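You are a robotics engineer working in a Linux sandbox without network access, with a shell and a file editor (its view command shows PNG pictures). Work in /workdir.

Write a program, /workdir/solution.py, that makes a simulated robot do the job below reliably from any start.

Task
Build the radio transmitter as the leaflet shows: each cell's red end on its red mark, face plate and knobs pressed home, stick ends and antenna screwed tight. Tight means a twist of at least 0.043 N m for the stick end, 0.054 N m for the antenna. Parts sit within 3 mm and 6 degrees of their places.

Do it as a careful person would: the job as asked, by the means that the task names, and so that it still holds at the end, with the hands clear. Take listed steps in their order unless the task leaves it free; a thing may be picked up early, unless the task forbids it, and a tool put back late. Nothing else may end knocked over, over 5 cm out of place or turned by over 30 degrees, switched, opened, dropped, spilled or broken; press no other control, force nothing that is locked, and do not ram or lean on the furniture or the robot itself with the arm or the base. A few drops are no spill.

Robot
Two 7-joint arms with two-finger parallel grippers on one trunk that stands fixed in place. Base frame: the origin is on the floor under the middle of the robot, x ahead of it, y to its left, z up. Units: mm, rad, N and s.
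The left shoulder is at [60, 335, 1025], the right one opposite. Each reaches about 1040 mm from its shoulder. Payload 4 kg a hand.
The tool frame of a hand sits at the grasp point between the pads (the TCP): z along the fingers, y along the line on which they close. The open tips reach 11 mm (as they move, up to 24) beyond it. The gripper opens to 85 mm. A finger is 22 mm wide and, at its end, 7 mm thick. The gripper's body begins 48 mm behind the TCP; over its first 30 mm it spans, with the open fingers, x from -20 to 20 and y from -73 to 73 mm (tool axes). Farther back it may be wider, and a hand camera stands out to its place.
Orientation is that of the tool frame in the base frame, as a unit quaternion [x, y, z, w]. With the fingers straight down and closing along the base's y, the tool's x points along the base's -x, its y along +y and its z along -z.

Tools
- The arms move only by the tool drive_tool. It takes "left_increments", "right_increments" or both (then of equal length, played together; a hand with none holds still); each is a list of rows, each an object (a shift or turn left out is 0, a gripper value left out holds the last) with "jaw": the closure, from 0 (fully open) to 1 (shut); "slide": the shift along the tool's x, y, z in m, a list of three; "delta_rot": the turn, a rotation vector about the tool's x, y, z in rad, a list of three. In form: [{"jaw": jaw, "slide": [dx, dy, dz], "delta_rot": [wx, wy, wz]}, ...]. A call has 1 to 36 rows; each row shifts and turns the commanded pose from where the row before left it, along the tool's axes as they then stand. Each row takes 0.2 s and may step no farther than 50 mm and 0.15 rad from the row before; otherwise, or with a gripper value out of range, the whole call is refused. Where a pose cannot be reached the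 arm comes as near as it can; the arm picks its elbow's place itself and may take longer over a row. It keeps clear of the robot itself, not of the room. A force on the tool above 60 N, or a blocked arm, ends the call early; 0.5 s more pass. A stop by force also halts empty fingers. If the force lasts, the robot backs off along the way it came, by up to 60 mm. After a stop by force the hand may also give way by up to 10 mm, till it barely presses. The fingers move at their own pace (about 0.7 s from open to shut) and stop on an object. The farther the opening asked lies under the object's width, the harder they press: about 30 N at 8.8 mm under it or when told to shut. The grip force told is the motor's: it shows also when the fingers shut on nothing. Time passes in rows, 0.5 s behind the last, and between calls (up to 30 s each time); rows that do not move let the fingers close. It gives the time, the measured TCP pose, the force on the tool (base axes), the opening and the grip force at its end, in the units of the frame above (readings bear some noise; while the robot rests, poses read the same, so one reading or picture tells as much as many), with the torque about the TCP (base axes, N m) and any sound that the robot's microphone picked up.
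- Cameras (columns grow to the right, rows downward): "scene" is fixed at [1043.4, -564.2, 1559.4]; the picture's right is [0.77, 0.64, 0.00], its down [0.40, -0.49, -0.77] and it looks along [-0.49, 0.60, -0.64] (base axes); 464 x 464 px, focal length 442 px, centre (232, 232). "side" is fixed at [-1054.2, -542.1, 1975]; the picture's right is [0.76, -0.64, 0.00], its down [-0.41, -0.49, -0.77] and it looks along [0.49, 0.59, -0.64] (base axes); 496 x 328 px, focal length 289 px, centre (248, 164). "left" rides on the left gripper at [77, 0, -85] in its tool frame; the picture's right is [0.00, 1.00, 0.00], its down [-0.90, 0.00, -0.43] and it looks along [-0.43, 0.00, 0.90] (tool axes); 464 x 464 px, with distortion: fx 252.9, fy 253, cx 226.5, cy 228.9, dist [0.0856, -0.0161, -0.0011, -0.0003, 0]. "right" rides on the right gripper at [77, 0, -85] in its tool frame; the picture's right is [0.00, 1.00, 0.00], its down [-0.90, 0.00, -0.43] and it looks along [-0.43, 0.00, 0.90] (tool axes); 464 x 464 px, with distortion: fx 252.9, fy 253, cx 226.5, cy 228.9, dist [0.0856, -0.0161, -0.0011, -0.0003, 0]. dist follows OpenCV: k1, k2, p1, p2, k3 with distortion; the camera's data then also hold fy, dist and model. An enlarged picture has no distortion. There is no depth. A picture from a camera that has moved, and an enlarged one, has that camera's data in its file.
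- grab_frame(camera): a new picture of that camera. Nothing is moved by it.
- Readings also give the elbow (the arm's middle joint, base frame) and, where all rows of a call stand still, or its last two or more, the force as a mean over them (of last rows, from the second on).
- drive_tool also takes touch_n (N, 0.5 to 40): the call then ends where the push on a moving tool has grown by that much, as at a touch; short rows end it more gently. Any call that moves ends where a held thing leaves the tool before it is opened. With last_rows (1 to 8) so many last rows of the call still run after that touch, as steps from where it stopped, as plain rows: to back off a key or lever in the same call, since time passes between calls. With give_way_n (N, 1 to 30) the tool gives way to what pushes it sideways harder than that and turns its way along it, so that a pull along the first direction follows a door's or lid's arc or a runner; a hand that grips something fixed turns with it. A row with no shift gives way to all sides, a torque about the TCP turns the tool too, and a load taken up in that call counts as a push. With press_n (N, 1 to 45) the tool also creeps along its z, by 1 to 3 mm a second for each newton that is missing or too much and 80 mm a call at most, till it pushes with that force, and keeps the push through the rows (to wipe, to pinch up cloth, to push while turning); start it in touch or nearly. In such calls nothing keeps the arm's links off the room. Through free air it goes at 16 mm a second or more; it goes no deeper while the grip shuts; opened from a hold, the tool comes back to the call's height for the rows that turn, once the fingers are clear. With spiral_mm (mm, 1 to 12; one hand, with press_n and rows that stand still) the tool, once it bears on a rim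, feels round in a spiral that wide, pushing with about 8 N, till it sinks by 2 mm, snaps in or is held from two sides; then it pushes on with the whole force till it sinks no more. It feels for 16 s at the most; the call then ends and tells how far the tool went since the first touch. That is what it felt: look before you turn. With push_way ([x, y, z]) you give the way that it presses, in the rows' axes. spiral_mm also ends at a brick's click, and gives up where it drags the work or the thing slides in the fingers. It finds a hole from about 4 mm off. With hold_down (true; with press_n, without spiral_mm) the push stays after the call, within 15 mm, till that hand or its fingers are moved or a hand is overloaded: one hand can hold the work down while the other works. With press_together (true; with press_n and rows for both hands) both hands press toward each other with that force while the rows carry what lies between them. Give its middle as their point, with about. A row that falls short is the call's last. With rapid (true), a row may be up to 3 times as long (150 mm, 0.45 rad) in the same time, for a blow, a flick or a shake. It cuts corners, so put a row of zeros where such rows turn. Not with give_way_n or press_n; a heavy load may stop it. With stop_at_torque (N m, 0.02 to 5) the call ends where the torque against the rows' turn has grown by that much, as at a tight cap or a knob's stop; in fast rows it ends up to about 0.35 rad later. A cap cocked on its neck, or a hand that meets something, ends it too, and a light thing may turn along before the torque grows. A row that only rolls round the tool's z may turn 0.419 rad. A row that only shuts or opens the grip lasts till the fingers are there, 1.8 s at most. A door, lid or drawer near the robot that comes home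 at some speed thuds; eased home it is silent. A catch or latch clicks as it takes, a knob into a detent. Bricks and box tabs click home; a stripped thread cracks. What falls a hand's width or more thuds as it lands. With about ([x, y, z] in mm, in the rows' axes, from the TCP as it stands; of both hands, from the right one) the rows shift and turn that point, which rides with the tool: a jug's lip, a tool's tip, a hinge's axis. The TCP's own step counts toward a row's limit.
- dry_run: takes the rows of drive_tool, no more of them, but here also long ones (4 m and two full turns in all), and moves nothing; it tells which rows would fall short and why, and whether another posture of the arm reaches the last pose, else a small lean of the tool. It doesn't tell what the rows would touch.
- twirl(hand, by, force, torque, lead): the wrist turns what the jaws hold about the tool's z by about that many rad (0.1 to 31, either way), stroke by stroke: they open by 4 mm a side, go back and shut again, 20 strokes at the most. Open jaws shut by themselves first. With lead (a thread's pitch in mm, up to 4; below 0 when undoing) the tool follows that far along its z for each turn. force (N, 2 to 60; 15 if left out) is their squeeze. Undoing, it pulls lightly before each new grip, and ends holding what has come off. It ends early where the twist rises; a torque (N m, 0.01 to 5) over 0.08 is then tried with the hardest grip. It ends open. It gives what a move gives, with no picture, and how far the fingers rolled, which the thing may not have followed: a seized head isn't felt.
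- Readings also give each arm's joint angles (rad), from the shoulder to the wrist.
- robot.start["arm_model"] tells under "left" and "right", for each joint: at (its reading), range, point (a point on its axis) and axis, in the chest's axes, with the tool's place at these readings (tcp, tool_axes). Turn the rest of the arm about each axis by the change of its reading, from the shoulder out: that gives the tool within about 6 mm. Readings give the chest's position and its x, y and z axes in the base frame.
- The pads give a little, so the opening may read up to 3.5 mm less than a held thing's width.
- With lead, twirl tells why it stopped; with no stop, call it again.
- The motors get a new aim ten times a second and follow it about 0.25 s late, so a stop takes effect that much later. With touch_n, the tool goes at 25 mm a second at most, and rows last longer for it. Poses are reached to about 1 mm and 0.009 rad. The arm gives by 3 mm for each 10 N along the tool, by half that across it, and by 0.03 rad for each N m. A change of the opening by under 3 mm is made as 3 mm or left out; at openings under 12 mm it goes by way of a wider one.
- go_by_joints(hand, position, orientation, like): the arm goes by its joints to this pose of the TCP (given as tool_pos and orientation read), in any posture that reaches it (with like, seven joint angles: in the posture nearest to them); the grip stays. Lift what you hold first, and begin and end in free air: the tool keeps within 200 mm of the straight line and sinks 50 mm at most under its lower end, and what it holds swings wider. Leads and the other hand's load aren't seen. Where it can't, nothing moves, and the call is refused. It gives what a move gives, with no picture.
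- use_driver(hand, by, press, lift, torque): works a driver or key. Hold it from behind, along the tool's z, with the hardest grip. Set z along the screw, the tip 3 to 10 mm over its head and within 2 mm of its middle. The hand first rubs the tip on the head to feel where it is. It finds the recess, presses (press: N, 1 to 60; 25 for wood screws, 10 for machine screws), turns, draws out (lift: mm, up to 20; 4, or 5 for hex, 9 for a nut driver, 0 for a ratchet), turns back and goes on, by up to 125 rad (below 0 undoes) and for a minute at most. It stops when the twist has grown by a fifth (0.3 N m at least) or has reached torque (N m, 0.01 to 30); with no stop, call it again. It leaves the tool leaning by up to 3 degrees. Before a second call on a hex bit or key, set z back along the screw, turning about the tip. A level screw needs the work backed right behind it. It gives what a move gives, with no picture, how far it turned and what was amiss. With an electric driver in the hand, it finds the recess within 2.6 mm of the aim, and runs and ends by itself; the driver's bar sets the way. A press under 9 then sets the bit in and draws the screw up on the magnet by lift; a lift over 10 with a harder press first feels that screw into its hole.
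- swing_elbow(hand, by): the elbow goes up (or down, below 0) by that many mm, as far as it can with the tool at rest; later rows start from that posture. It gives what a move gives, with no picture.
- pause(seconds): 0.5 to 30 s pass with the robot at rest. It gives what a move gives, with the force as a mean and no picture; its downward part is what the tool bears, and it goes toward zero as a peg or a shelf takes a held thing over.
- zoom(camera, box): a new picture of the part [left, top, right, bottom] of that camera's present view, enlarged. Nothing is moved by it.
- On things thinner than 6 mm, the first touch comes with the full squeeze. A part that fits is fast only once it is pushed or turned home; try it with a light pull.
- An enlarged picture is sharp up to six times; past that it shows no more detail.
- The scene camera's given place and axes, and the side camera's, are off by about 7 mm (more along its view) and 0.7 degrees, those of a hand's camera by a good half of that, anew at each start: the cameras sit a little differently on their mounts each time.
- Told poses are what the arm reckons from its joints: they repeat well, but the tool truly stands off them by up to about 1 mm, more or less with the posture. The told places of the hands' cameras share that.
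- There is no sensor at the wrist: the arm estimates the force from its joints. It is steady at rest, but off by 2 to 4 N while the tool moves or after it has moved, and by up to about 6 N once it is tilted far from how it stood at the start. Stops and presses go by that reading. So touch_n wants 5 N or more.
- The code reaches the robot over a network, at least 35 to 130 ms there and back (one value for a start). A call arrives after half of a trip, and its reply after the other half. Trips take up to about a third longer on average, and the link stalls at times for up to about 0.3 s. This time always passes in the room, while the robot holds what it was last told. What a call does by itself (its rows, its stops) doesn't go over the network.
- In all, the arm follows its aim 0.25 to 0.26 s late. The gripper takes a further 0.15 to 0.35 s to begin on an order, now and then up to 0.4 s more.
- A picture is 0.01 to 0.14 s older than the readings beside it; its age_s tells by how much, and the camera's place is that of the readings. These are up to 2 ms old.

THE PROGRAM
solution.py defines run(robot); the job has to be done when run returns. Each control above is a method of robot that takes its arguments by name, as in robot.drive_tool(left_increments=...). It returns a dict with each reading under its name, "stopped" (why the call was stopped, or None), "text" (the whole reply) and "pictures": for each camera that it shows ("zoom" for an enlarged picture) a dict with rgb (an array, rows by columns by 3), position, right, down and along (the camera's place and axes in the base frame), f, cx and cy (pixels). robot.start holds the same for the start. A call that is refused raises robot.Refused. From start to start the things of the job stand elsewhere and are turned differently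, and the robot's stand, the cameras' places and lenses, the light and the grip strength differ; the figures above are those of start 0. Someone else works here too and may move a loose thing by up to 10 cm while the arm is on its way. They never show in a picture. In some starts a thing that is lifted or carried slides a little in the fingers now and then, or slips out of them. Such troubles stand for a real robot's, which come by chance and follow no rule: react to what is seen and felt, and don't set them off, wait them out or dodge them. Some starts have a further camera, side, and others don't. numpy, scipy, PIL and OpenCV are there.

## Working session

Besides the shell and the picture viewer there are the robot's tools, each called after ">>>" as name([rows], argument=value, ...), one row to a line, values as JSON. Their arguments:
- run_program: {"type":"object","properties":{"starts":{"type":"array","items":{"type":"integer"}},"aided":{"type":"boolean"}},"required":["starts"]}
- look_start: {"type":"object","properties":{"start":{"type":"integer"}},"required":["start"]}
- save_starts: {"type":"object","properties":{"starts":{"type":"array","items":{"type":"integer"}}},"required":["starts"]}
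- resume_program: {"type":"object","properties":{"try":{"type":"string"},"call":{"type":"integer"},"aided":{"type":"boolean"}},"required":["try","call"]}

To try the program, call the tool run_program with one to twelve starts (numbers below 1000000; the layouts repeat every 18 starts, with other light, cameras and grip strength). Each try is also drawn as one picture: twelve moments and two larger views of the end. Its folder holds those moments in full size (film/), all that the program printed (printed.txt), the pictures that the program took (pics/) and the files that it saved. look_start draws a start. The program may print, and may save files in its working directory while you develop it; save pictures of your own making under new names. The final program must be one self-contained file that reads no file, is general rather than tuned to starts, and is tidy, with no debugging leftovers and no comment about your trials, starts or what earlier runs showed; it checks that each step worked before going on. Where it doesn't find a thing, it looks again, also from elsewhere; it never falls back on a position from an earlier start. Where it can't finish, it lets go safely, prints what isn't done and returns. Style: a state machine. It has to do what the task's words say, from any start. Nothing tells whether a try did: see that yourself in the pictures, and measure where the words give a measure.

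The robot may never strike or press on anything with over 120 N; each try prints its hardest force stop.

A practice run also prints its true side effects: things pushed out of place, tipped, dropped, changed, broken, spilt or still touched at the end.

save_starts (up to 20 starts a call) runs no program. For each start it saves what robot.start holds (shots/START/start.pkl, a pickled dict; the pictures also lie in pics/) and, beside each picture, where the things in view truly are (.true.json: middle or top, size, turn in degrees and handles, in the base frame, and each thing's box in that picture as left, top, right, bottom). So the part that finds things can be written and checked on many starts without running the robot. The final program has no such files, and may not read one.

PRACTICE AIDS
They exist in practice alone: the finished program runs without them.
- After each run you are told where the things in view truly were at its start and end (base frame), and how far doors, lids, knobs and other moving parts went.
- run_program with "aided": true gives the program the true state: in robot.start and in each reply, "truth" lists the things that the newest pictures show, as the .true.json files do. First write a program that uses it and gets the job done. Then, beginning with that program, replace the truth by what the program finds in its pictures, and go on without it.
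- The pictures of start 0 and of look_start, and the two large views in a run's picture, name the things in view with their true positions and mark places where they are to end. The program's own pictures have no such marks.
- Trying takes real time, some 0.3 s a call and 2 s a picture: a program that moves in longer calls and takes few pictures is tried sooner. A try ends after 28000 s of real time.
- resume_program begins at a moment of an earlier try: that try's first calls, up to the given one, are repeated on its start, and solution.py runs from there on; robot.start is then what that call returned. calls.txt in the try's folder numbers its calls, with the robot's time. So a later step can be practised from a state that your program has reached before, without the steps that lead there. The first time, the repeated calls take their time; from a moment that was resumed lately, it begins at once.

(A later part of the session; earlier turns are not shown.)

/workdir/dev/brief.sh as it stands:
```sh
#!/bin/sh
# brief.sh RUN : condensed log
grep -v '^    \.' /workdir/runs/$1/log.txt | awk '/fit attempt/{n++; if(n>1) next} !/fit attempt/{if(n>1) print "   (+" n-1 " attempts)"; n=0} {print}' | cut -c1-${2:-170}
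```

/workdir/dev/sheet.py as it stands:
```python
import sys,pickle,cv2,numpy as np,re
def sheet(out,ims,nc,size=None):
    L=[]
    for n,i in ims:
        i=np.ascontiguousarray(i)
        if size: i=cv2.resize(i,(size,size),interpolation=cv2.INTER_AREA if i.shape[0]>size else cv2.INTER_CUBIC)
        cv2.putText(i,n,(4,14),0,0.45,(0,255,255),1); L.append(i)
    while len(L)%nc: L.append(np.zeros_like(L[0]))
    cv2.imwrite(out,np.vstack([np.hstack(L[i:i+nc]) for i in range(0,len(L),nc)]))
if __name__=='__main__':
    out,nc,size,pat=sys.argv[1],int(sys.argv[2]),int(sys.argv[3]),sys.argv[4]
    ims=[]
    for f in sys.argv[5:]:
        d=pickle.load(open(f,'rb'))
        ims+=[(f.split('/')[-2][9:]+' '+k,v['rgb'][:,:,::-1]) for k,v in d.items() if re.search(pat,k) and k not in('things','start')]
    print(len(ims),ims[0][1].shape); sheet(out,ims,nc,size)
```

View /workdir/v/a.png

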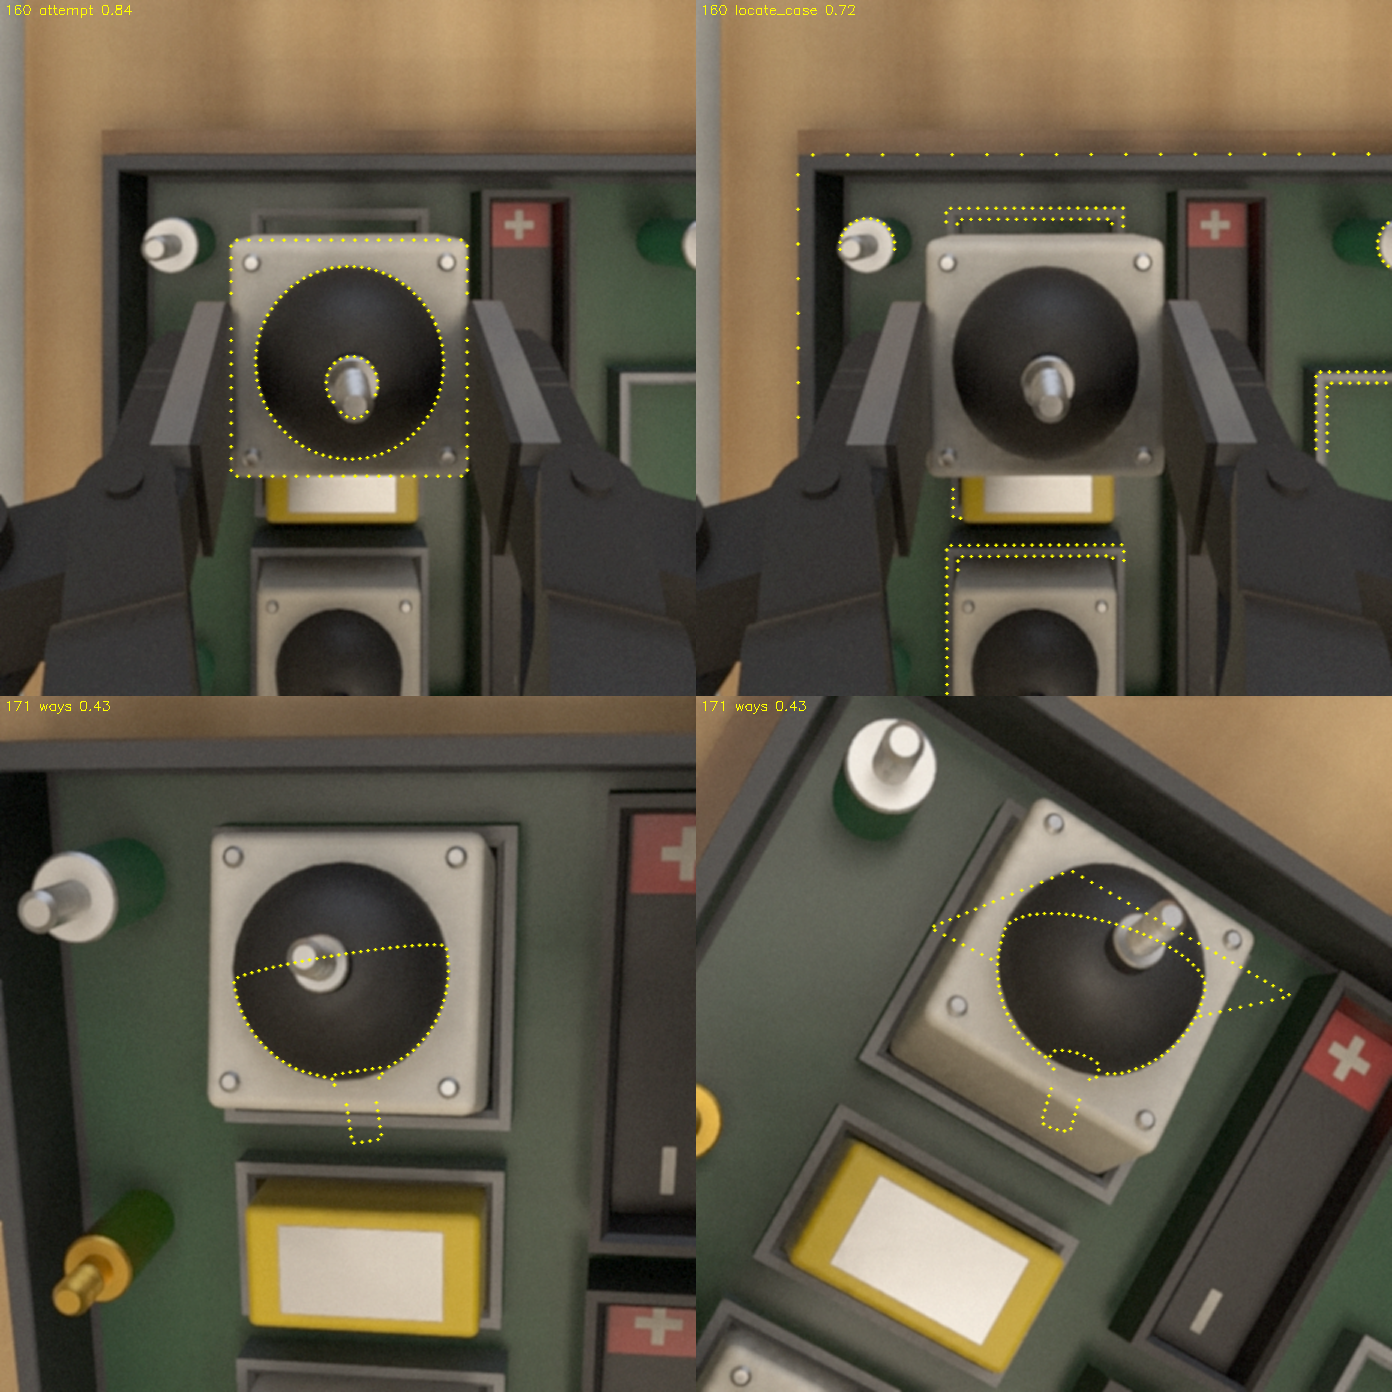

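```bash
cd /workdir; dev/brief.sh 022_start11 | awk '/^SURVEY/{k++} k<=4' | grep -vE 'ways (menu|trim|stick end|cell|display)' | head -90; echo; dev/brief.sh 022_start12 | awk '/^PICK.*cell/{k++} k>=2' | head -70
```

```text
CALIBRATE #0 t0 
   mount left 4 [-3.8  2.2 -6.2] [ 0.3  0.4 -0.2] case [684.4  45.9 751.5] y0.0 t0.0 bal [87.  81.  92.3]
   mount right 4 [0.3 0.8 5.6] [-0.3 -0.1  0.1] case [686.1  43.7 752. ] y-0.2 t0.0 bal [105.5  99.3 109. ]
   red [-1, -1]
CHOOSE #33 t76 
SURVEY #33 t76 radio module
   fit find_plate face plate sup 0.92 d[-1.2 -1.   1.8] r[-0.5  0.1 -0. ] TRUE d[-0.7  1.1  2.2] y-90 t0
   ways stick gimbal 1 0.74 [845.9  52.8 760.8] y103.3 t90.0 TRUE d[  6.9  -7.2 -11.2] y16 t19
   ways antenna 1 0.47 [866.7  48.2 746.8] y-110.5 t90.0 ; 0.39 [864.6  50.  746.8] y-111.0 t90.0 TRUE d[ 86.7 275.2 -49.2] y-90 t0
   ways stick gimbal 1 0.46 [ 694.9 -144.8  772.8] y37.2 t90.0 TRUE d[-70.1  25.2  -5.2] y-94 t0
   ways stick gimbal 1 0.74 [831.3  62.2 776.5] y-70.8 t86.9 TRUE d[-7.7  2.2  4.5] y16 t19
   ways antenna 1 0.54 [ 707.8 -136.6  774.7] y-161.4 t67.6 ; 0.45 [ 697.1 -139.3  772.8] y47.4 t102.0 TRUE d[-72.2  90.4 -21.3] y-90 t0
   ways antenna 1 0.37 [855.9  42.9 746.8] y80.2 t90.0 ; 0.34 [856.5  41.8 746.8] y5.7 t90.0 TRUE d[ 75.9 269.9 -49.2] y-90 t0
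   ways radio module 1 0.96 [ 716.2 -114.2  767.7] y4.3 t0.4 TRUE d[-1.8  3.8  5.7] y95 t0
   ways stick gimbal 1 0.86 [ 761.1 -166.2  782.8] y72.7 t99.8 TRUE d[-3.9  3.8  4.8] y-94 t0
   ways stick gimbal 1 0.93 [843.7  63.9 763. ] y23.5 t76.5 TRUE d[ 4.7  3.9 -9. ] y16 t19
   ways antenna 1 1.10 [ 780.1 -226.7  795.8] y-12.6 t0.1 TRUE d[ 0.1  0.3 -0.2] y-90 t0
   ways stick gimbal 1 0.68 [855.5  70.8 760.8] y-126.9 t90.0 TRUE d[ 16.5  10.8 -11.2] y16 t19
   ways stick gimbal 1 0.26 [ 573.7 -291.8  765.8] y40.2 t0.0 TRUE d[-191.3 -121.8  -12.2] y-94 t0
   ways stick gimbal 1 0.30 [627.5 -59.6 809.2] y3.0 t16.9 TRUE d[-137.5  110.4   31.2] y-94 t0
   ways stick gimbal 1 0.46 [660.8 -40.7 802. ] y-113.2 t102.5 TRUE d[-104.2  129.3   24. ] y-94 t0
   ways stick gimbal 1 0.44 [753.6 -42.2 789.8] y-0.5 t0.1 TRUE d[-11.4 127.8  11.8] y-94 t0
   ways stick gimbal 1 0.33 [ 829.8 -340.3  765.8] y14.9 t0.0 TRUE d[  64.8 -170.3  -12.2] y-94 t0
   ways stick gimbal 1 0.52 [632.6 -30.1 776.8] y-158.7 t90.0 TRUE d[-132.4  139.9   -1.2] y-94 t0
   ways stick gimbal 1 0.64 [840.3  59.7 767.5] y-26.6 t78.5 TRUE d[ 1.3 -0.3 -4.5] y16 t19
   ways stick gimbal 1 0.42 [661.4  82.3 794.2] y23.7 t74.7 TRUE d[-177.6   22.3   22.2] y16 t19
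   ways stick gimbal 1 0.40 [710.2 -11.1 791.1] y69.8 t78.3 TRUE d[-128.8  -71.1   19.1] y16 t19
   ways stick gimbal 1 0.36 [742.2 276.2 789. ] y101.5 t122.3 TRUE d[-96.8 216.2  17. ] y16 t19
   ways stick gimbal 1 0.67 [839.7  58.6 770.6] y16.1 t18.2 TRUE d[ 0.7 -1.4 -1.4] y16 t19
   ways stick gimbal 1 0.55 [624.6  46.7 776.8] y-125.7 t90.0 TRUE d[-214.4  -13.3    4.8] y16 t19
   ways stick gimbal 1 0.46 [611.8 105.3 781.8] y-0.1 t0.0 TRUE d[-227.2   45.3    9.8] y16 t19
   ways stick gimbal 1 0.42 [658.8  54.3 787.8] y0.1 t0.0 TRUE d[-180.2   -5.7   15.8] y16 t19
   ways stick gimbal 1 0.48 [709.6   7.6 781.8] y-0.0 t0.1 TRUE d[-129.4  -52.4    9.8] y16 t19
   ways stick gimbal 1 0.46 [709.5  88.  781.8] y0.0 t0.0 TRUE d[-129.5   28.     9.8] y16 t19
   ways stick gimbal 1 0.36 [708.7  24.7 776.8] y-5.9 t90.0 TRUE d[-130.3  -35.3    4.8] y16 t19
   ways stick gimbal 1 0.68 [842.4  57.5 760.8] y152.8 t90.1 TRUE d[  3.4  -2.5 -11.2] y16 t19
   ways stick gimbal 1 0.36 [482.9 328.6 760.8] y129.4 t90.0 TRUE d[-356.1  268.6  -11.2] y16 t19
   ways stick gimbal 1 0.45 [497.9 178.  772.1] y-154.9 t60.4 TRUE d[-341.1  118.     0.1] y16 t19
   ways stick gimbal 1 0.42 [588.2 437.4 760.8] y-155.9 t90.0 TRUE d[-250.8  377.4  -11.2] y16 t19
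   ways stick gimbal 1 0.44 [576.1 427.6 760.8] y-105.2 t90.0 TRUE d[-262.9  367.6  -11.2] y16 t19
   ways stick gimbal 1 0.45 [621.4 125.  793.7] y-4.4 t27.6 TRUE d[-217.6   65.    21.7] y16 t19
   ways stick gimbal 1 0.52 [705.3  79.4 776.8] y159.5 t90.0 TRUE d[-133.7   19.4    4.8] y16 t19
   ways stick gimbal 1 0.50 [770.3 102.5 776.8] y2.2 t90.0 TRUE d[-68.7  42.5   4.8] y16 t19
   ways stick gimbal 1 0.46 [498.5 279.1 773.5] y-156.2 t60.0 TRUE d[-340.5  219.1    1.5] y16 t19
   ways stick gimbal 1 0.41 [482.1 209.7 760.8] y-24.6 t90.0 TRUE d[-356.9  149.7  -11.2] y16 t19
   ways stick gimbal 1 0.37 [650.8 483.5 760.8] y-141.0 t90.0 TRUE d[-188.2  423.5  -11.2] y16 t19
   ways stick gimbal 1 0.37 [722.1 459.8 774.9] y54.1 t61.1 TRUE d[-116.9  399.8    2.9] y16 t19
   ways stick gimbal 1 0.38 [482.9 473.3 760.8] y169.5 t90.0 TRUE d[-356.1  413.3  -11.2] y16 t19
   ways stick gimbal 1 0.48 [610.1  97.2 783.5] y116.1 t113.1 TRUE d[-228.9   37.2   11.5] y16 t19
   ways stick gimbal 1 0.49 [705.5 107.5 781.8] y0.8 t0.1 TRUE d[-133.5   47.5    9.8] y16 t19
   ways stick gimbal 1 0.48 [723.1 306.8 790.5] y-26.4 t90.0 TRUE d[-115.9  246.8   18.5] y16 t19
   ways stick gimbal 1 0.44 [724.1 212.4 790.5] y-47.9 t90.0 TRUE d[-114.9  152.4   18.5] y16 t19
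   ways stick gimbal 1 0.39 [747.3 212.5 790.5] y-139.7 t90.0 TRUE d[-91.7 152.5  18.5] y16 t19
   ways stick gimbal 1 0.41 [714.1 301.  795.5] y13.0 t0.0 TRUE d[-124.9  241.    23.5] y16 t19
   ways stick gimbal 1 0.53 [737.6 100.2 782.9] y-20.2 t30.1 TRUE d[-101.4   40.2   10.9] y16 t19
   ways stick gimbal 1 0.41 [747.9 106.5 776.8] y28.7 t90.0 TRUE d[-91.1  46.5   4.8] y16 t19
   ways stick gimbal 1 0.44 [710.6 443.1 762. ] y-129.1 t80.8 TRUE d[-128.4  383.1  -10. ] y16 t19
   ways stick gimbal 1 0.43 [573.4 469.  760.8] y-99.7 t90.0 TRUE d[-265.6  409.   -11.2] y16 t19
   ways stick gimbal 1 0.35 [537.9 499.5 765.8] y65.9 t0.0 TRUE d[-301.1  439.5   -6.2] y16 t19
   ways stick gimbal 1 0.44 [615.2  42.  770.7] y-80.2 t61.6 TRUE d[-223.8  -18.    -1.3] y16 t19
   ways stick gimbal 1 0.47 [693.5  65.5 794.7] y-137.9 t78.3 TRUE d[-145.5    5.5   22.7] y16 t19
   ways stick gimbal 1 0.40 [716.    4.  776.8] y-54.7 t90.0 TRUE d[-123.   -56.     4.8] y16 t19
   ways stick gimbal 1 0.46 [694.  101.2 797.7] y-0.6 t1.9 TRUE d[-145.    41.2   25.7] y16 t19
   ways stick gimbal 1 0.43 [719.8 292.9 790.5] y85.4 t90.0 TRUE d[-119.2  232.9   18.5] y16 t19
   ways stick gimbal 1 0.49 [714. 198. 802.] y36.9 t56.7 TRUE d[-125.  138.   30.] y16 t19
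   ways stick gimbal 1 0.40 [722.  293.6 790.5] y0.8 t90.0 TRUE d[-117.   233.6   18.5] y16 t19
   ways stick gimbal 1 0.33 [725.5 294.6 786.7] y-12.2 t76.7 TRUE d[-113.5  234.6   14.7] y16 t19
   ways stick gimbal 1 0.35 [752.9  67.2 776.8] y87.0 t90.0 TRUE d[-86.1   7.2   4.8] y16 t19
   ways stick gimbal 1 0.38 [735.1 122.6 781.8] y0.1 t0.0 TRUE d[-103.9   62.6    9.8] y16 t19
   ways stick gimbal 1 0.50 [479.3  66.2 760.8] y-177.7 t90.0 TRUE d[-359.7    6.2  -11.2] y16 t19
   ways stick gimbal 1 0.45 [585.9 416.  765.8] y-10.8 t0.0 TRUE d[-253.1  356.    -6.2] y16 t19
   ways stick gimbal 1 0.40 [605.1 437.9 765.8] y21.1 t0.0 TRUE d[-233.9  377.9   -6.2] y16 t19
   ways stick gimbal 1 0.19 [427.9 -66.3 765.8] y19.4 t0.0 TRUE d[-337.1  103.7  -12.2] y-94 t0
   ways stick gimbal 1 0.28 [389.7 -67.4 760.8] y-110.8 t90.0 TRUE d[-375.3  102.6  -17.2] y-94 t0
   ways stick gimbal 1 0.43 [694.1   2.5 797.6] y-0.2 t1.5 TRUE d[-144.9  -57.5   25.6] y16 t19
   ways stick gimbal 1 0.48 [703.3  88.5 781.8] y0.2 t0.0 TRUE d[-135.7   28.5    9.8] y16 t19
   ways stick gimbal 1 0.55 [725.  187.4 790.5] y-168.9 t90.0 TRUE d[-114.   127.4   18.5] y16 t19
   ways stick gimbal 1 0.44 [741.7 199.  790.5] y4.6 t90.0 TRUE d[-97.3 139.   18.5] y16 t19
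   ways stick gimbal 1 0.88 [724.6 272.4 790.5] y66.9 t90.0 TRUE d[-114.4  212.4   18.5] y16 t19
   ways stick gimbal 1 0.46 [479.7 -64.5 760.8] y-178.9 t90.0 TRUE d[-285.3  105.5  -17.2] y-94 t0
   ways stick gimbal 1 0.39 [599.5 -29.5 785.1] y54.8 t71.9 TRUE d[-165.5  140.5    7.1] y-94 t0
   ways stick gimbal 1 0.48 [695.  -11.8 798.1] y-1.5 t7.1 TRUE d[-144.   -71.8   26.1] y16 t19
   ways stick gimbal 1 0.37 [710.8  78.6 781.8] y19.0 t0.0 TRUE d[-128.2   18.6    9.8] y16 t19
   ways stick gimbal 1 0.39 [ 479.9 -151.6  760.8] y-179.4 t90.0 TRUE d[-285.1   18.4  -17.2] y-94 t0
   ways stick gimbal 1 0.53 [705.6 -34.7 783. ] y91.6 t52.6 TRUE d[-59.4 135.3   5. ] y-94 t0
   ways stick gimbal 1 0.63 [746.2 -26.1 787.9] y-178.3 t92.4 TRUE d[-92.8 -86.1  15.9] y16 t19
CHOOSE #154 t182 radio module
INSPECT #154 t182 radio module
   ways radio module 2 1.00 [ 719.  -119.5  762.4] y4.1 t180.0 ; 0.96 [ 718.8 -119.   762.8] y4.3 t90.1 TRUE d[ 1.  -1.5  0.4] y95 t0
   ways radio module 3 1.04 [ 718.9 -119.7  762.6] y4.3 t0.1 TRUE d[ 0.9 -1.7  0.6] y95 t0

PICK #142 t237 cell
   fit pick cell sup 0.87 d[0.1 0.5 0. ] r[ 0.  -0.  -0.2] TRUE d[ 1.   0.6 -0.5] y-180 t10
CARRY #148 t247 cell
   fit attempt cell sup 0.75 d[-0.1  0.3  1.3] r[0.5 0.  0.4] TRUE d[-0.6  1.6  0.9] y-90 t11
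   fit locate_case case sup 0.88 d[-1.1  0.5 -0.3] r[ 0.  -0.1 -0.6] 
  SETBACK the cell has slid too far in the fingers
RECOVER #150 t250 cell
CHOOSE #156 t261 cell
INSPECT #156 t261 cell
   ways cell 2 1.09 [ 571.5 -315.6  760.5] y89.4 t90.0 TRUE d[ 0.5  0.4 -0.5] y179 t10
PLAN #160 t266 cell
   move cell right w18 gap5.0 c2.8 seat=True lean 0>0 take[ 570.8 -315.6  782.2] put[663.8 -94.6 793.2]
PICK #160 t266 cell
   fit pick cell sup 0.87 d[0.1 0.  0. ] r[ 0.  -0.  -0.2] TRUE d[ 0.7  0.3 -0.5] y179 t10
CARRY #166 t276 cell
   fit attempt cell sup 0.73 d[-0.1  0.2  1.2] r[-0.   0.   0.3] TRUE d[0.  1.4 0.6] y-90 t10
   fit locate_case case sup 0.88 d[ 0.4 -0.1 -0.1] r[ 0. -0. -0.] 
INSERT #169 t281 cell
CHECK #173 t286 cell
   fit seated cell sup 0.93 d[ 0.7 -0.4  1.1] r[ 0.5 -0.1 -0.1] TRUE d[-0.1  0.7  1.6] y-90 t12
CHOOSE #175 t289 cell
INSPECT #175 t289 display module
   ways display module 2 0.98 [ 695.8 -255.5  764.6] y80.4 t0.2 TRUE d[-0.2  0.5 -0.4] y170 t0
PLAN #179 t294 display module
   move display module right w53 gap5.0 c0.4 seat=True lean 13>13 take[ 696.3 -252.5  787. ] put[617.2 -49.4 791.6]
PICK #179 t294 display module
   fit pick display module sup 0.98 d[ 0.6 -0.1 -0.1] r[ 0.3 -0.  -0. ] TRUE d[ 0.4  0.4 -0.5] y170 t0
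CARRY #185 t307 display module
   fit attempt display module sup 1.00 d[ 0.  -0.1  0.1] r[-0.2 -0.8  0.1] TRUE d[ 0.3  0.9 -0.8] y-90 t1
   fit locate_case case sup 0.84 d[ 0.1 -0.2 -0.5] r[-0.  -0.   0.2] 
INSERT #188 t312 display module
CHECK #192 t318 display module
   fit seated display module sup 0.86 d[0.9 0.6 0.9] r[-0.3  0.6 -0.4] TRUE d[ 0.3 -0.3  0.7] y-91 t0
CHOOSE #194 t321 display module
REVIEW #194 t321 display module
   fit locate_case case sup 0.93 d[ 0.5 -0.   0.1] r[ 0.  -0.  -0.1] 
   fit seated radio module sup 0.92 d[ 0.4 -0.3 -0. ] r[-0.1  0.8  0.3] TRUE d[-0.3 -0.4  0.5] y90 t0
   fit seated stick gimbal sup 0.99 d[-0.6  0.3 -1.4] r[0.  0.5 0.2] TRUE d[ 0.5  0.2 -1.3] y90 t0
   fit seated stick gimbal sup 0.99 d[0.1 0.5 0. ] r[-0.1  0.4 -0.3] TRUE d[0.  0.4 0.1] y180 t0
   fit seated cell sup 0.51 d[-0.2  0.6  0.2] r[-0.2 -0.  -0.2] TRUE d[-0.1  0.3 -0. ] y-90 t11
   fit seated cell sup 0.56 d[-0.2 -0.8  0.6] r[-0.1 -0.  -0.4] TRUE d[-0.3 -0.1  0.5] y-90 t11
   fit seated display module sup 0.68 d[-0.6 -0.2  0.7] r[-2.5  3.8 -0.5] TRUE d[-0.9 -1.1  0.5] y-91 t0
CHOOSE #196 t323 display module
INSPECT #196 t323 cell
   ways cell 2 0.80 [666.3 -13.7 770.9] y179.7 t90.0 TRUE d[ 1.3  0.3 -0.1] y-90 t11
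   ways cell 2 0.82 [666.1 -13.9 773.8] y176.3 t92.1 TRUE d[1.1 0.1 2.8] y-90 t11
PLAN #200 t328 cell
  SETBACK there is no way to take hold of the cell
RECOVER #200 t328 cell
CHOOSE #200 t328 cell
INSPECT #200 t328 cell
   ways cell 2 0.79 [666.4 -13.8 770.9] y-179.8 t90.0 TRUE d[ 1.4  0.2 -0.1] y-90 t11
   ways cell 2 0.81 [666.1 -13.9 770.9] y177.6 t90.0 TRUE d[ 1.1  0.1 -0.1] y-90 t11
PLAN #204 t332 cell
CHOOSE #204 t332 cell
INSPECT #204 t332 cell
   ways cell 2 0.83 [666.1 -94.5 770.9] y179.9 t90.0 TRUE d[ 1.1  0.5 -0.1] y-90 t11
   ways cell 2 0.80 [665.9 -94.5 770.9] y-179.7 t90.0 TRUE d[ 0.9  0.5 -0.1] y-90 t11
PLAN #208 t338 cell
CHOOSE #208 t338 cell
INSPECT #208 t338 face plate
   ways face plate 2 0.98 [710.7 150.5 775.2] y-0.0 t0.2 TRUE d[0.7 0.5 1.2] y-90 t0
PLAN #212 t344 face plate
   move face plate left w14 gap5.0 c0.7 seat=True lean 13>13 take[710.5 150.6 798. ] put[685.6 -55.  817.3]
PICK #212 t344 face plate
   fit locate_case case sup 0.91 d[-0.9 -0.9 -0.3] r[ 0.1  0.  -0.1] 
   fit pick face plate sup 1.00 d[-1.5 -2.1  0.2] r[ 0.4 -0.1 -0.1] TRUE d[-0.8 -1.6  1.4] y-90 t0
CARRY #221 t363 face plate
   fit attempt face plate sup 0.97 d[0.4 0.1 0.2] r[ 0.1  0.1 -0.2] TRUE d[-1.3 -1.7  0.9] y-90 t0
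INSERT #224 t366 face plate
```

```bash
cd /workdir; dev/brief.sh 022_start5 | head -75 | grep -vE 'ways (menu|trim|stick end|cell|display)'
```

```text
CALIBRATE #0 t0 
   mount left 4 [-0.1  3.2  0.6] [ 0.2 -0.1 -0.1] case [684.1  44.1 751.7] y-0.2 t0.0 bal [115.  114.9 111.9]
   mount right 4 [3.4 1.8 0.3] [-0.5 -0.   0.4] case [685.1  44.8 752.3] y-0.0 t0.0 bal [141.1 134.2 135. ]
   red [-1, -1]
CHOOSE #33 t76 
SURVEY #33 t76 radio module
   fit find_plate face plate sup 0.95 d[0.2 0.3 0.9] r[-0.1 -0.  -0.2] TRUE d[-0.5 -1.2  1.4] y-90 t0
   ways stick gimbal 1 0.73 [493.3  39.2 761. ] y-148.1 t90.0 TRUE d[ -3.7  -8.8 -11. ] y95 t21
   ways stick gimbal 1 0.41 [ 693.2 -128.1  773. ] y-140.3 t90.0 TRUE d[-112.8   49.9   -5. ] y4 t0
   ways stick gimbal 1 0.64 [489.6 347.9 768.2] y-138.3 t70.8 TRUE d[ -7.4 299.9  -3.8] y95 t21
   ways antenna 1 0.58 [ 691.2 -137.3  759. ] y168.9 t90.0 ; 0.55 [ 690.9 -138.9  759. ] y-7.6 t90.0 TRUE d[-88.8  89.7 -37. ] y-90 t0
   ways antenna 1 0.71 [479.5 377.5 756.1] y172.6 t87.7 TRUE d[-300.5  604.5  -39.9] y-90 t0
   ways radio module 1 1.15 [ 636.5 -141.6  762.5] y73.8 t0.1 TRUE d[-1.5 -1.6  0.5] y-16 t0
   ways stick gimbal 1 0.99 [ 804.3 -179.2  778. ] y4.2 t0.0 TRUE d[-1.7 -1.2  0. ] y4 t0
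   ways antenna 1 0.56 [ 581.8 -202.4  771. ] y-46.9 t100.0 ; 0.51 [ 582.6 -206.4  763. ] y86.5 t90.0 TRUE d[-198.2   24.6  -25. ] y-90 t0
   ways antenna 1 0.97 [684.3 163.3 759. ] y-91.9 t90.0 ; 0.91 [685.  163.3 759. ] y92.0 t90.0 TRUE d[-95.7 390.3 -37. ] y-90 t0
   ways antenna 1 1.15 [ 778.2 -227.9  796. ] y-5.8 t0.0 TRUE d[-1.8 -0.9 -0. ] y-90 t0
   ways radio module 1 1.15 [ 636.8 -141.   762.5] y73.8 t0.0 TRUE d[-1.2 -1.   0.5] y-16 t0
CHOOSE #60 t94 radio module
INSPECT #60 t94 radio module
   ways radio module 2 1.15 [ 637.1 -140.4  762.5] y73.7 t0.1 TRUE d[-0.9 -0.4  0.5] y-16 t0
PLAN #64 t103 radio module
   move radio module right w22 gap5.0 c2.0 seat=True lean 13>13 take[ 636.  -144.1  786.1] put[710.1  44.4 790.1]
PICK #64 t103 radio module
   fit pick radio module sup 1.00 d[ 0.9 -0.1  0.2] r[0.1 0.  0.3] TRUE d[ 0.  -0.4  0.6] y-16 t0
CARRY #71 t117 radio module
   fit attempt radio module sup 0.98 d[ 0.1 -0.1 -0.1] r[-0.   1.1 -0.3] TRUE d[-0.5 -0.6  0.7] y-90 t0
   fit locate_case case sup 0.68 d[-0.   0.3  0.2] r[ 0.1 -0.1 -0. ] 
INSERT #74 t122 radio module
CHECK #78 t127 radio module
   fit seated radio module sup 0.99 d[0.5 0.4 0.3] r[ 1.4 -0.1  0.1] TRUE d[-0.5  0.2  0.9] y-90 t0
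CHOOSE #80 t130 radio module
INSPECT #80 t130 stick gimbal
   ways stick gimbal 2 0.37 [494.5  39.3 761. ] y-123.4 t90.0 TRUE d[ -2.5  -8.7 -11. ] y95 t21
   ways stick gimbal 2 0.45 [494.5  50.1 761. ] y-84.8 t90.0 TRUE d[ -2.5   2.1 -11. ] y95 t21
  SETBACK the stick gimbal is not where it was
RECOVER #84 t136 stick gimbal
CHOOSE #84 t136 stick gimbal
SURVEY #84 t136 stick gimbal
   fit find_plate face plate sup 0.96 d[0.3 0.8 0.9] r[-0.1 -0.  -0.2] TRUE d[-0.3 -1.2  1.5] y-90 t0
   ways stick gimbal 1 0.50 [492.9  42.8 761. ] y113.5 t90.0 TRUE d[ -4.1  -5.2 -11. ] y95 t21
   ways antenna 1 0.36 [504.8  66.7 784. ] y-0.3 t0.0 ; 0.30 [504.5  67.7 784. ] y179.5 t180.0 TRUE d[-275.2  293.7  -12. ] y-90 t0
   ways stick gimbal 1 0.59 [486.2 354.3 758.2] y176.3 t71.2 TRUE d[-10.8 306.3 -13.8] y95 t21
   ways antenna 1 0.80 [476.8 346.6 747. ] y-1.3 t90.0 ; 0.74 [476.8 347.6 747. ] y-179.1 t90.0 TRUE d[-303.2  573.6  -49. ] y-90 t0
   ways stick gimbal 1 1.02 [ 804.4 -179.1  778. ] y4.3 t0.0 TRUE d[-1.6 -1.1  0. ] y4 t0
   ways stick gimbal 1 0.89 [497.2  46.9 773.1] y5.5 t21.1 TRUE d[ 0.2 -1.1  1.1] y95 t21
   ways antenna 1 1.14 [ 778.3 -227.9  796. ] y3.0 t0.0 TRUE d[-1.7 -0.9 -0. ] y-90 t0
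CHOOSE #107 t151 stick gimbal
INSPECT #107 t151 stick gimbal
   ways stick gimbal 2 0.96 [496.7  47.3 771.8] y5.3 t21.1 TRUE d[-0.3 -0.7 -0.2] y95 t21
PLAN #111 t159 stick gimbal
   move stick gimbal left w42 gap5.0 c2.5 seat=True lean 21>0 take[493.2  47.  780.9] put[714.9  91.7 792. ]
PICK #111 t159 stick gimbal
   fit pick stick gimbal sup 0.99 d[-0.3  0.3 -0. ] r[ 0.  -0.  -0.1] TRUE d[-0.6 -0.4 -0.2] y95 t21
CARRY #117 t170 stick gimbal
   fit attempt stick gimbal sup 0.74 d[ 0.1 -0.3 -0.6] r[-0.8  0.2  0.1] TRUE d[-1.1 -0.2 -0.9] y180 t0
   fit locate_case case sup 0.76 d[-0.5 -0.3 -0.1] r[-0. -0.  0.] 
```

```bash
cd /workdir; python dev/replay.py 022_start11 'ways' 36 66 | tail -1; cp v/a.png v/b.png; python dev/replay.py 022_start11 'ways|pick' 154 330 | tail -1; dev/brief.sh 022_start11 | awk '/^INSPECT/{p=1} /^SURVEY/{p=0} p' | head -50
```

```text
22
110
INSPECT #154 t182 radio module
   ways radio module 2 1.00 [ 719.  -119.5  762.4] y4.1 t180.0 ; 0.96 [ 718.8 -119.   762.8] y4.3 t90.1 TRUE d[ 1.  -1.5  0.4] y95 t0
   ways radio module 3 1.04 [ 718.9 -119.7  762.6] y4.3 t0.1 TRUE d[ 0.9 -1.7  0.6] y95 t0
PLAN #160 t191 radio module
   move radio module left w40 gap5.0 c5.2 seat=True lean 38>39 take[ 718.  -108.   783.9] put[714.6  56.6 787.6]
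PICK #160 t191 radio module
   fit pick radio module sup 0.46 d[-0.6  1.4  0. ] r[0.  0.  0.6] TRUE d[ 0.3 -0.4  0.6] y95 t0
  SETBACK the radio module is not where it was
RECOVER #163 t202 radio module
CHOOSE #163 t202 radio module
INSPECT #189 t222 radio module
   ways radio module 2 1.10 [ 717.2 -116.7  762.5] y4.3 t0.1 TRUE d[-0.8  1.3  0.5] y95 t0
PLAN #193 t229 radio module
   move radio module right w40 gap5.0 c3.6 seat=True lean 26>26 take[ 717.9 -125.   786.1] put[714.6  36.5 789.9]
PICK #193 t229 radio module
   fit pick radio module sup 0.92 d[ 1.7 -2.2  0.2] r[-0.  -0.  -0.1] TRUE d[ 0.9 -1.   0.7] y95 t0
CARRY #200 t244 radio module
   fit attempt radio module sup 0.99 d[-0.  -0.8  1.5] r[-0.5 -0.1  0.1] TRUE d[ 1.9 -1.1  0.9] y90 t0
   fit locate_case case sup 0.92 d[ 1.  -0.7  0.2] r[-0.   0.  -0.2] 
INSERT #203 t248 radio module
CHECK #207 t253 radio module
   fit seated radio module sup 0.88 d[0.5 0.  2. ] r[-0.3  0.6  0.1] TRUE d[ 0.2 -0.9  2.4] y90 t0
CHOOSE #209 t256 radio module
INSPECT #209 t256 stick gimbal
   ways stick gimbal 2 0.40 [839.6  58.7 771.7] y7.0 t77.9 TRUE d[ 0.6 -1.3 -0.3] y16 t19
   ways stick gimbal 2 0.89 [839.6  58.6 771.9] y15.9 t19.4 TRUE d[ 0.6 -1.4 -0.1] y16 t19
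PLAN #213 t262 stick gimbal
   move stick gimbal left w42 gap5.0 c7.5 seat=False lean 32>51 take[829.6  55.8 779.6] put[558.2 183.8 781.6]
PICK #213 t262 stick gimbal
   fit pick stick gimbal sup 0.43 d[-2.2  0.3 -0. ] r[0.  0.2 0.3] TRUE d[-1.7 -1.1 -0.1] y16 t19
  SETBACK the stick gimbal is not where it was
RECOVER #216 t272 stick gimbal
CHOOSE #216 t272 stick gimbal
INSPECT #328 t370 stick gimbal
   ways stick gimbal 2 0.49 [ 765.9 -171.5  778.8] y111.2 t137.9 TRUE d[ 0.9 -1.5  0.8] y-94 t0
   ways stick gimbal 2 1.13 [ 766.1 -171.6  777.8] y85.9 t0.0 TRUE d[ 1.1 -1.6 -0.2] y-94 t0
PLAN #332 t376 stick gimbal
   move stick gimbal right w42 gap5.0 c3.1 seat=True lean 26>26 take[ 758.  -171.1  788.6] put[716.6  82.9 792.8]
PICK #332 t376 stick gimbal
   fit pick stick gimbal sup 0.99 d[-0.3 -0.2 -0. ] r[ 0.1 -0.1 -0. ] TRUE d[ 0.8 -1.8 -0.3] y-94 t0
CARRY #338 t388 stick gimbal
   fit attempt stick gimbal sup 0.91 d[-0.  -0.3  0.1] r[-0.3 -0.2  0.2] TRUE d[ 1.7 -0.8 -0.1] y0 t0
   fit locate_case case sup 0.93 d[-0.2 -0.2  0.4] r[-0. -0. -0.] 
INSERT #341 t394 stick gimbal
CHECK #347 t402 stick gimbal
   fit seated stick gimbal sup 0.99 d[ 0.6  0.3 -0.6] r[ 0.   0.1 -0. ] TRUE d[ 2.  -0.8 -0.3] y0 t0
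CHOOSE #349 t406 stick gimbal
```

View /workdir/v/b.png

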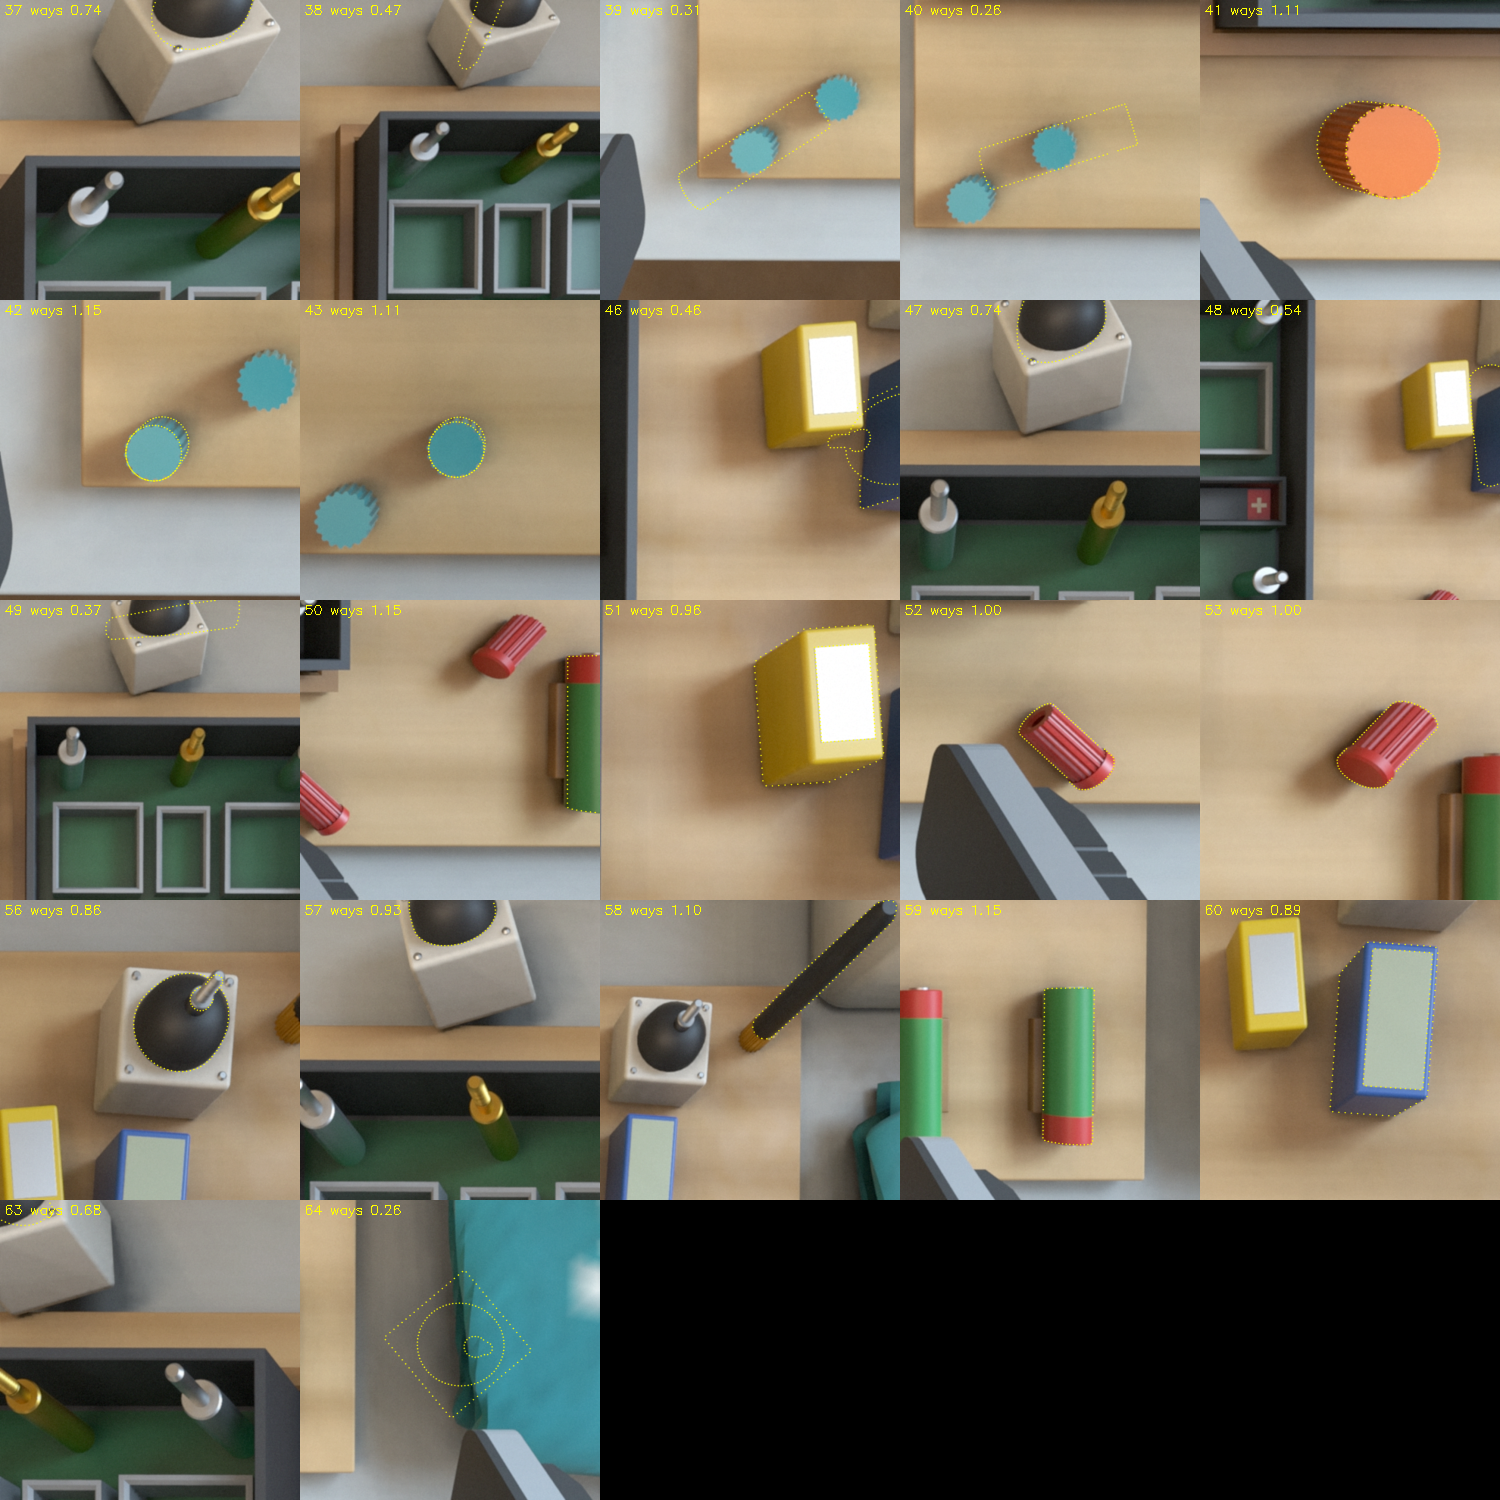

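```bash
cd /workdir; python dev/replay.py 022_start11 'pick' 154 216 | tail -1; cp v/a.png v/b.png;  python dev/replay.py 022_start11 'ways' 209 213 | tail -1; python - <<'E'
import cv2,numpy as np
a,b=cv2.imread('/workdir/v/a.png'),cv2.imread('/workdir/v/b.png')
w=max(a.shape[1],b.shape[1]); pad=lambda i:np.pad(i,((0,0),(0,w-i.shape[1]),(0,0)))
im=np.vstack([pad(b),pad(a)]); cv2.imwrite('/workdir/v/a.png',cv2.resize(im,None,fx=0.8,fy=0.8,interpolation=cv2.INTER_AREA))
E
```

```text
3
2
```

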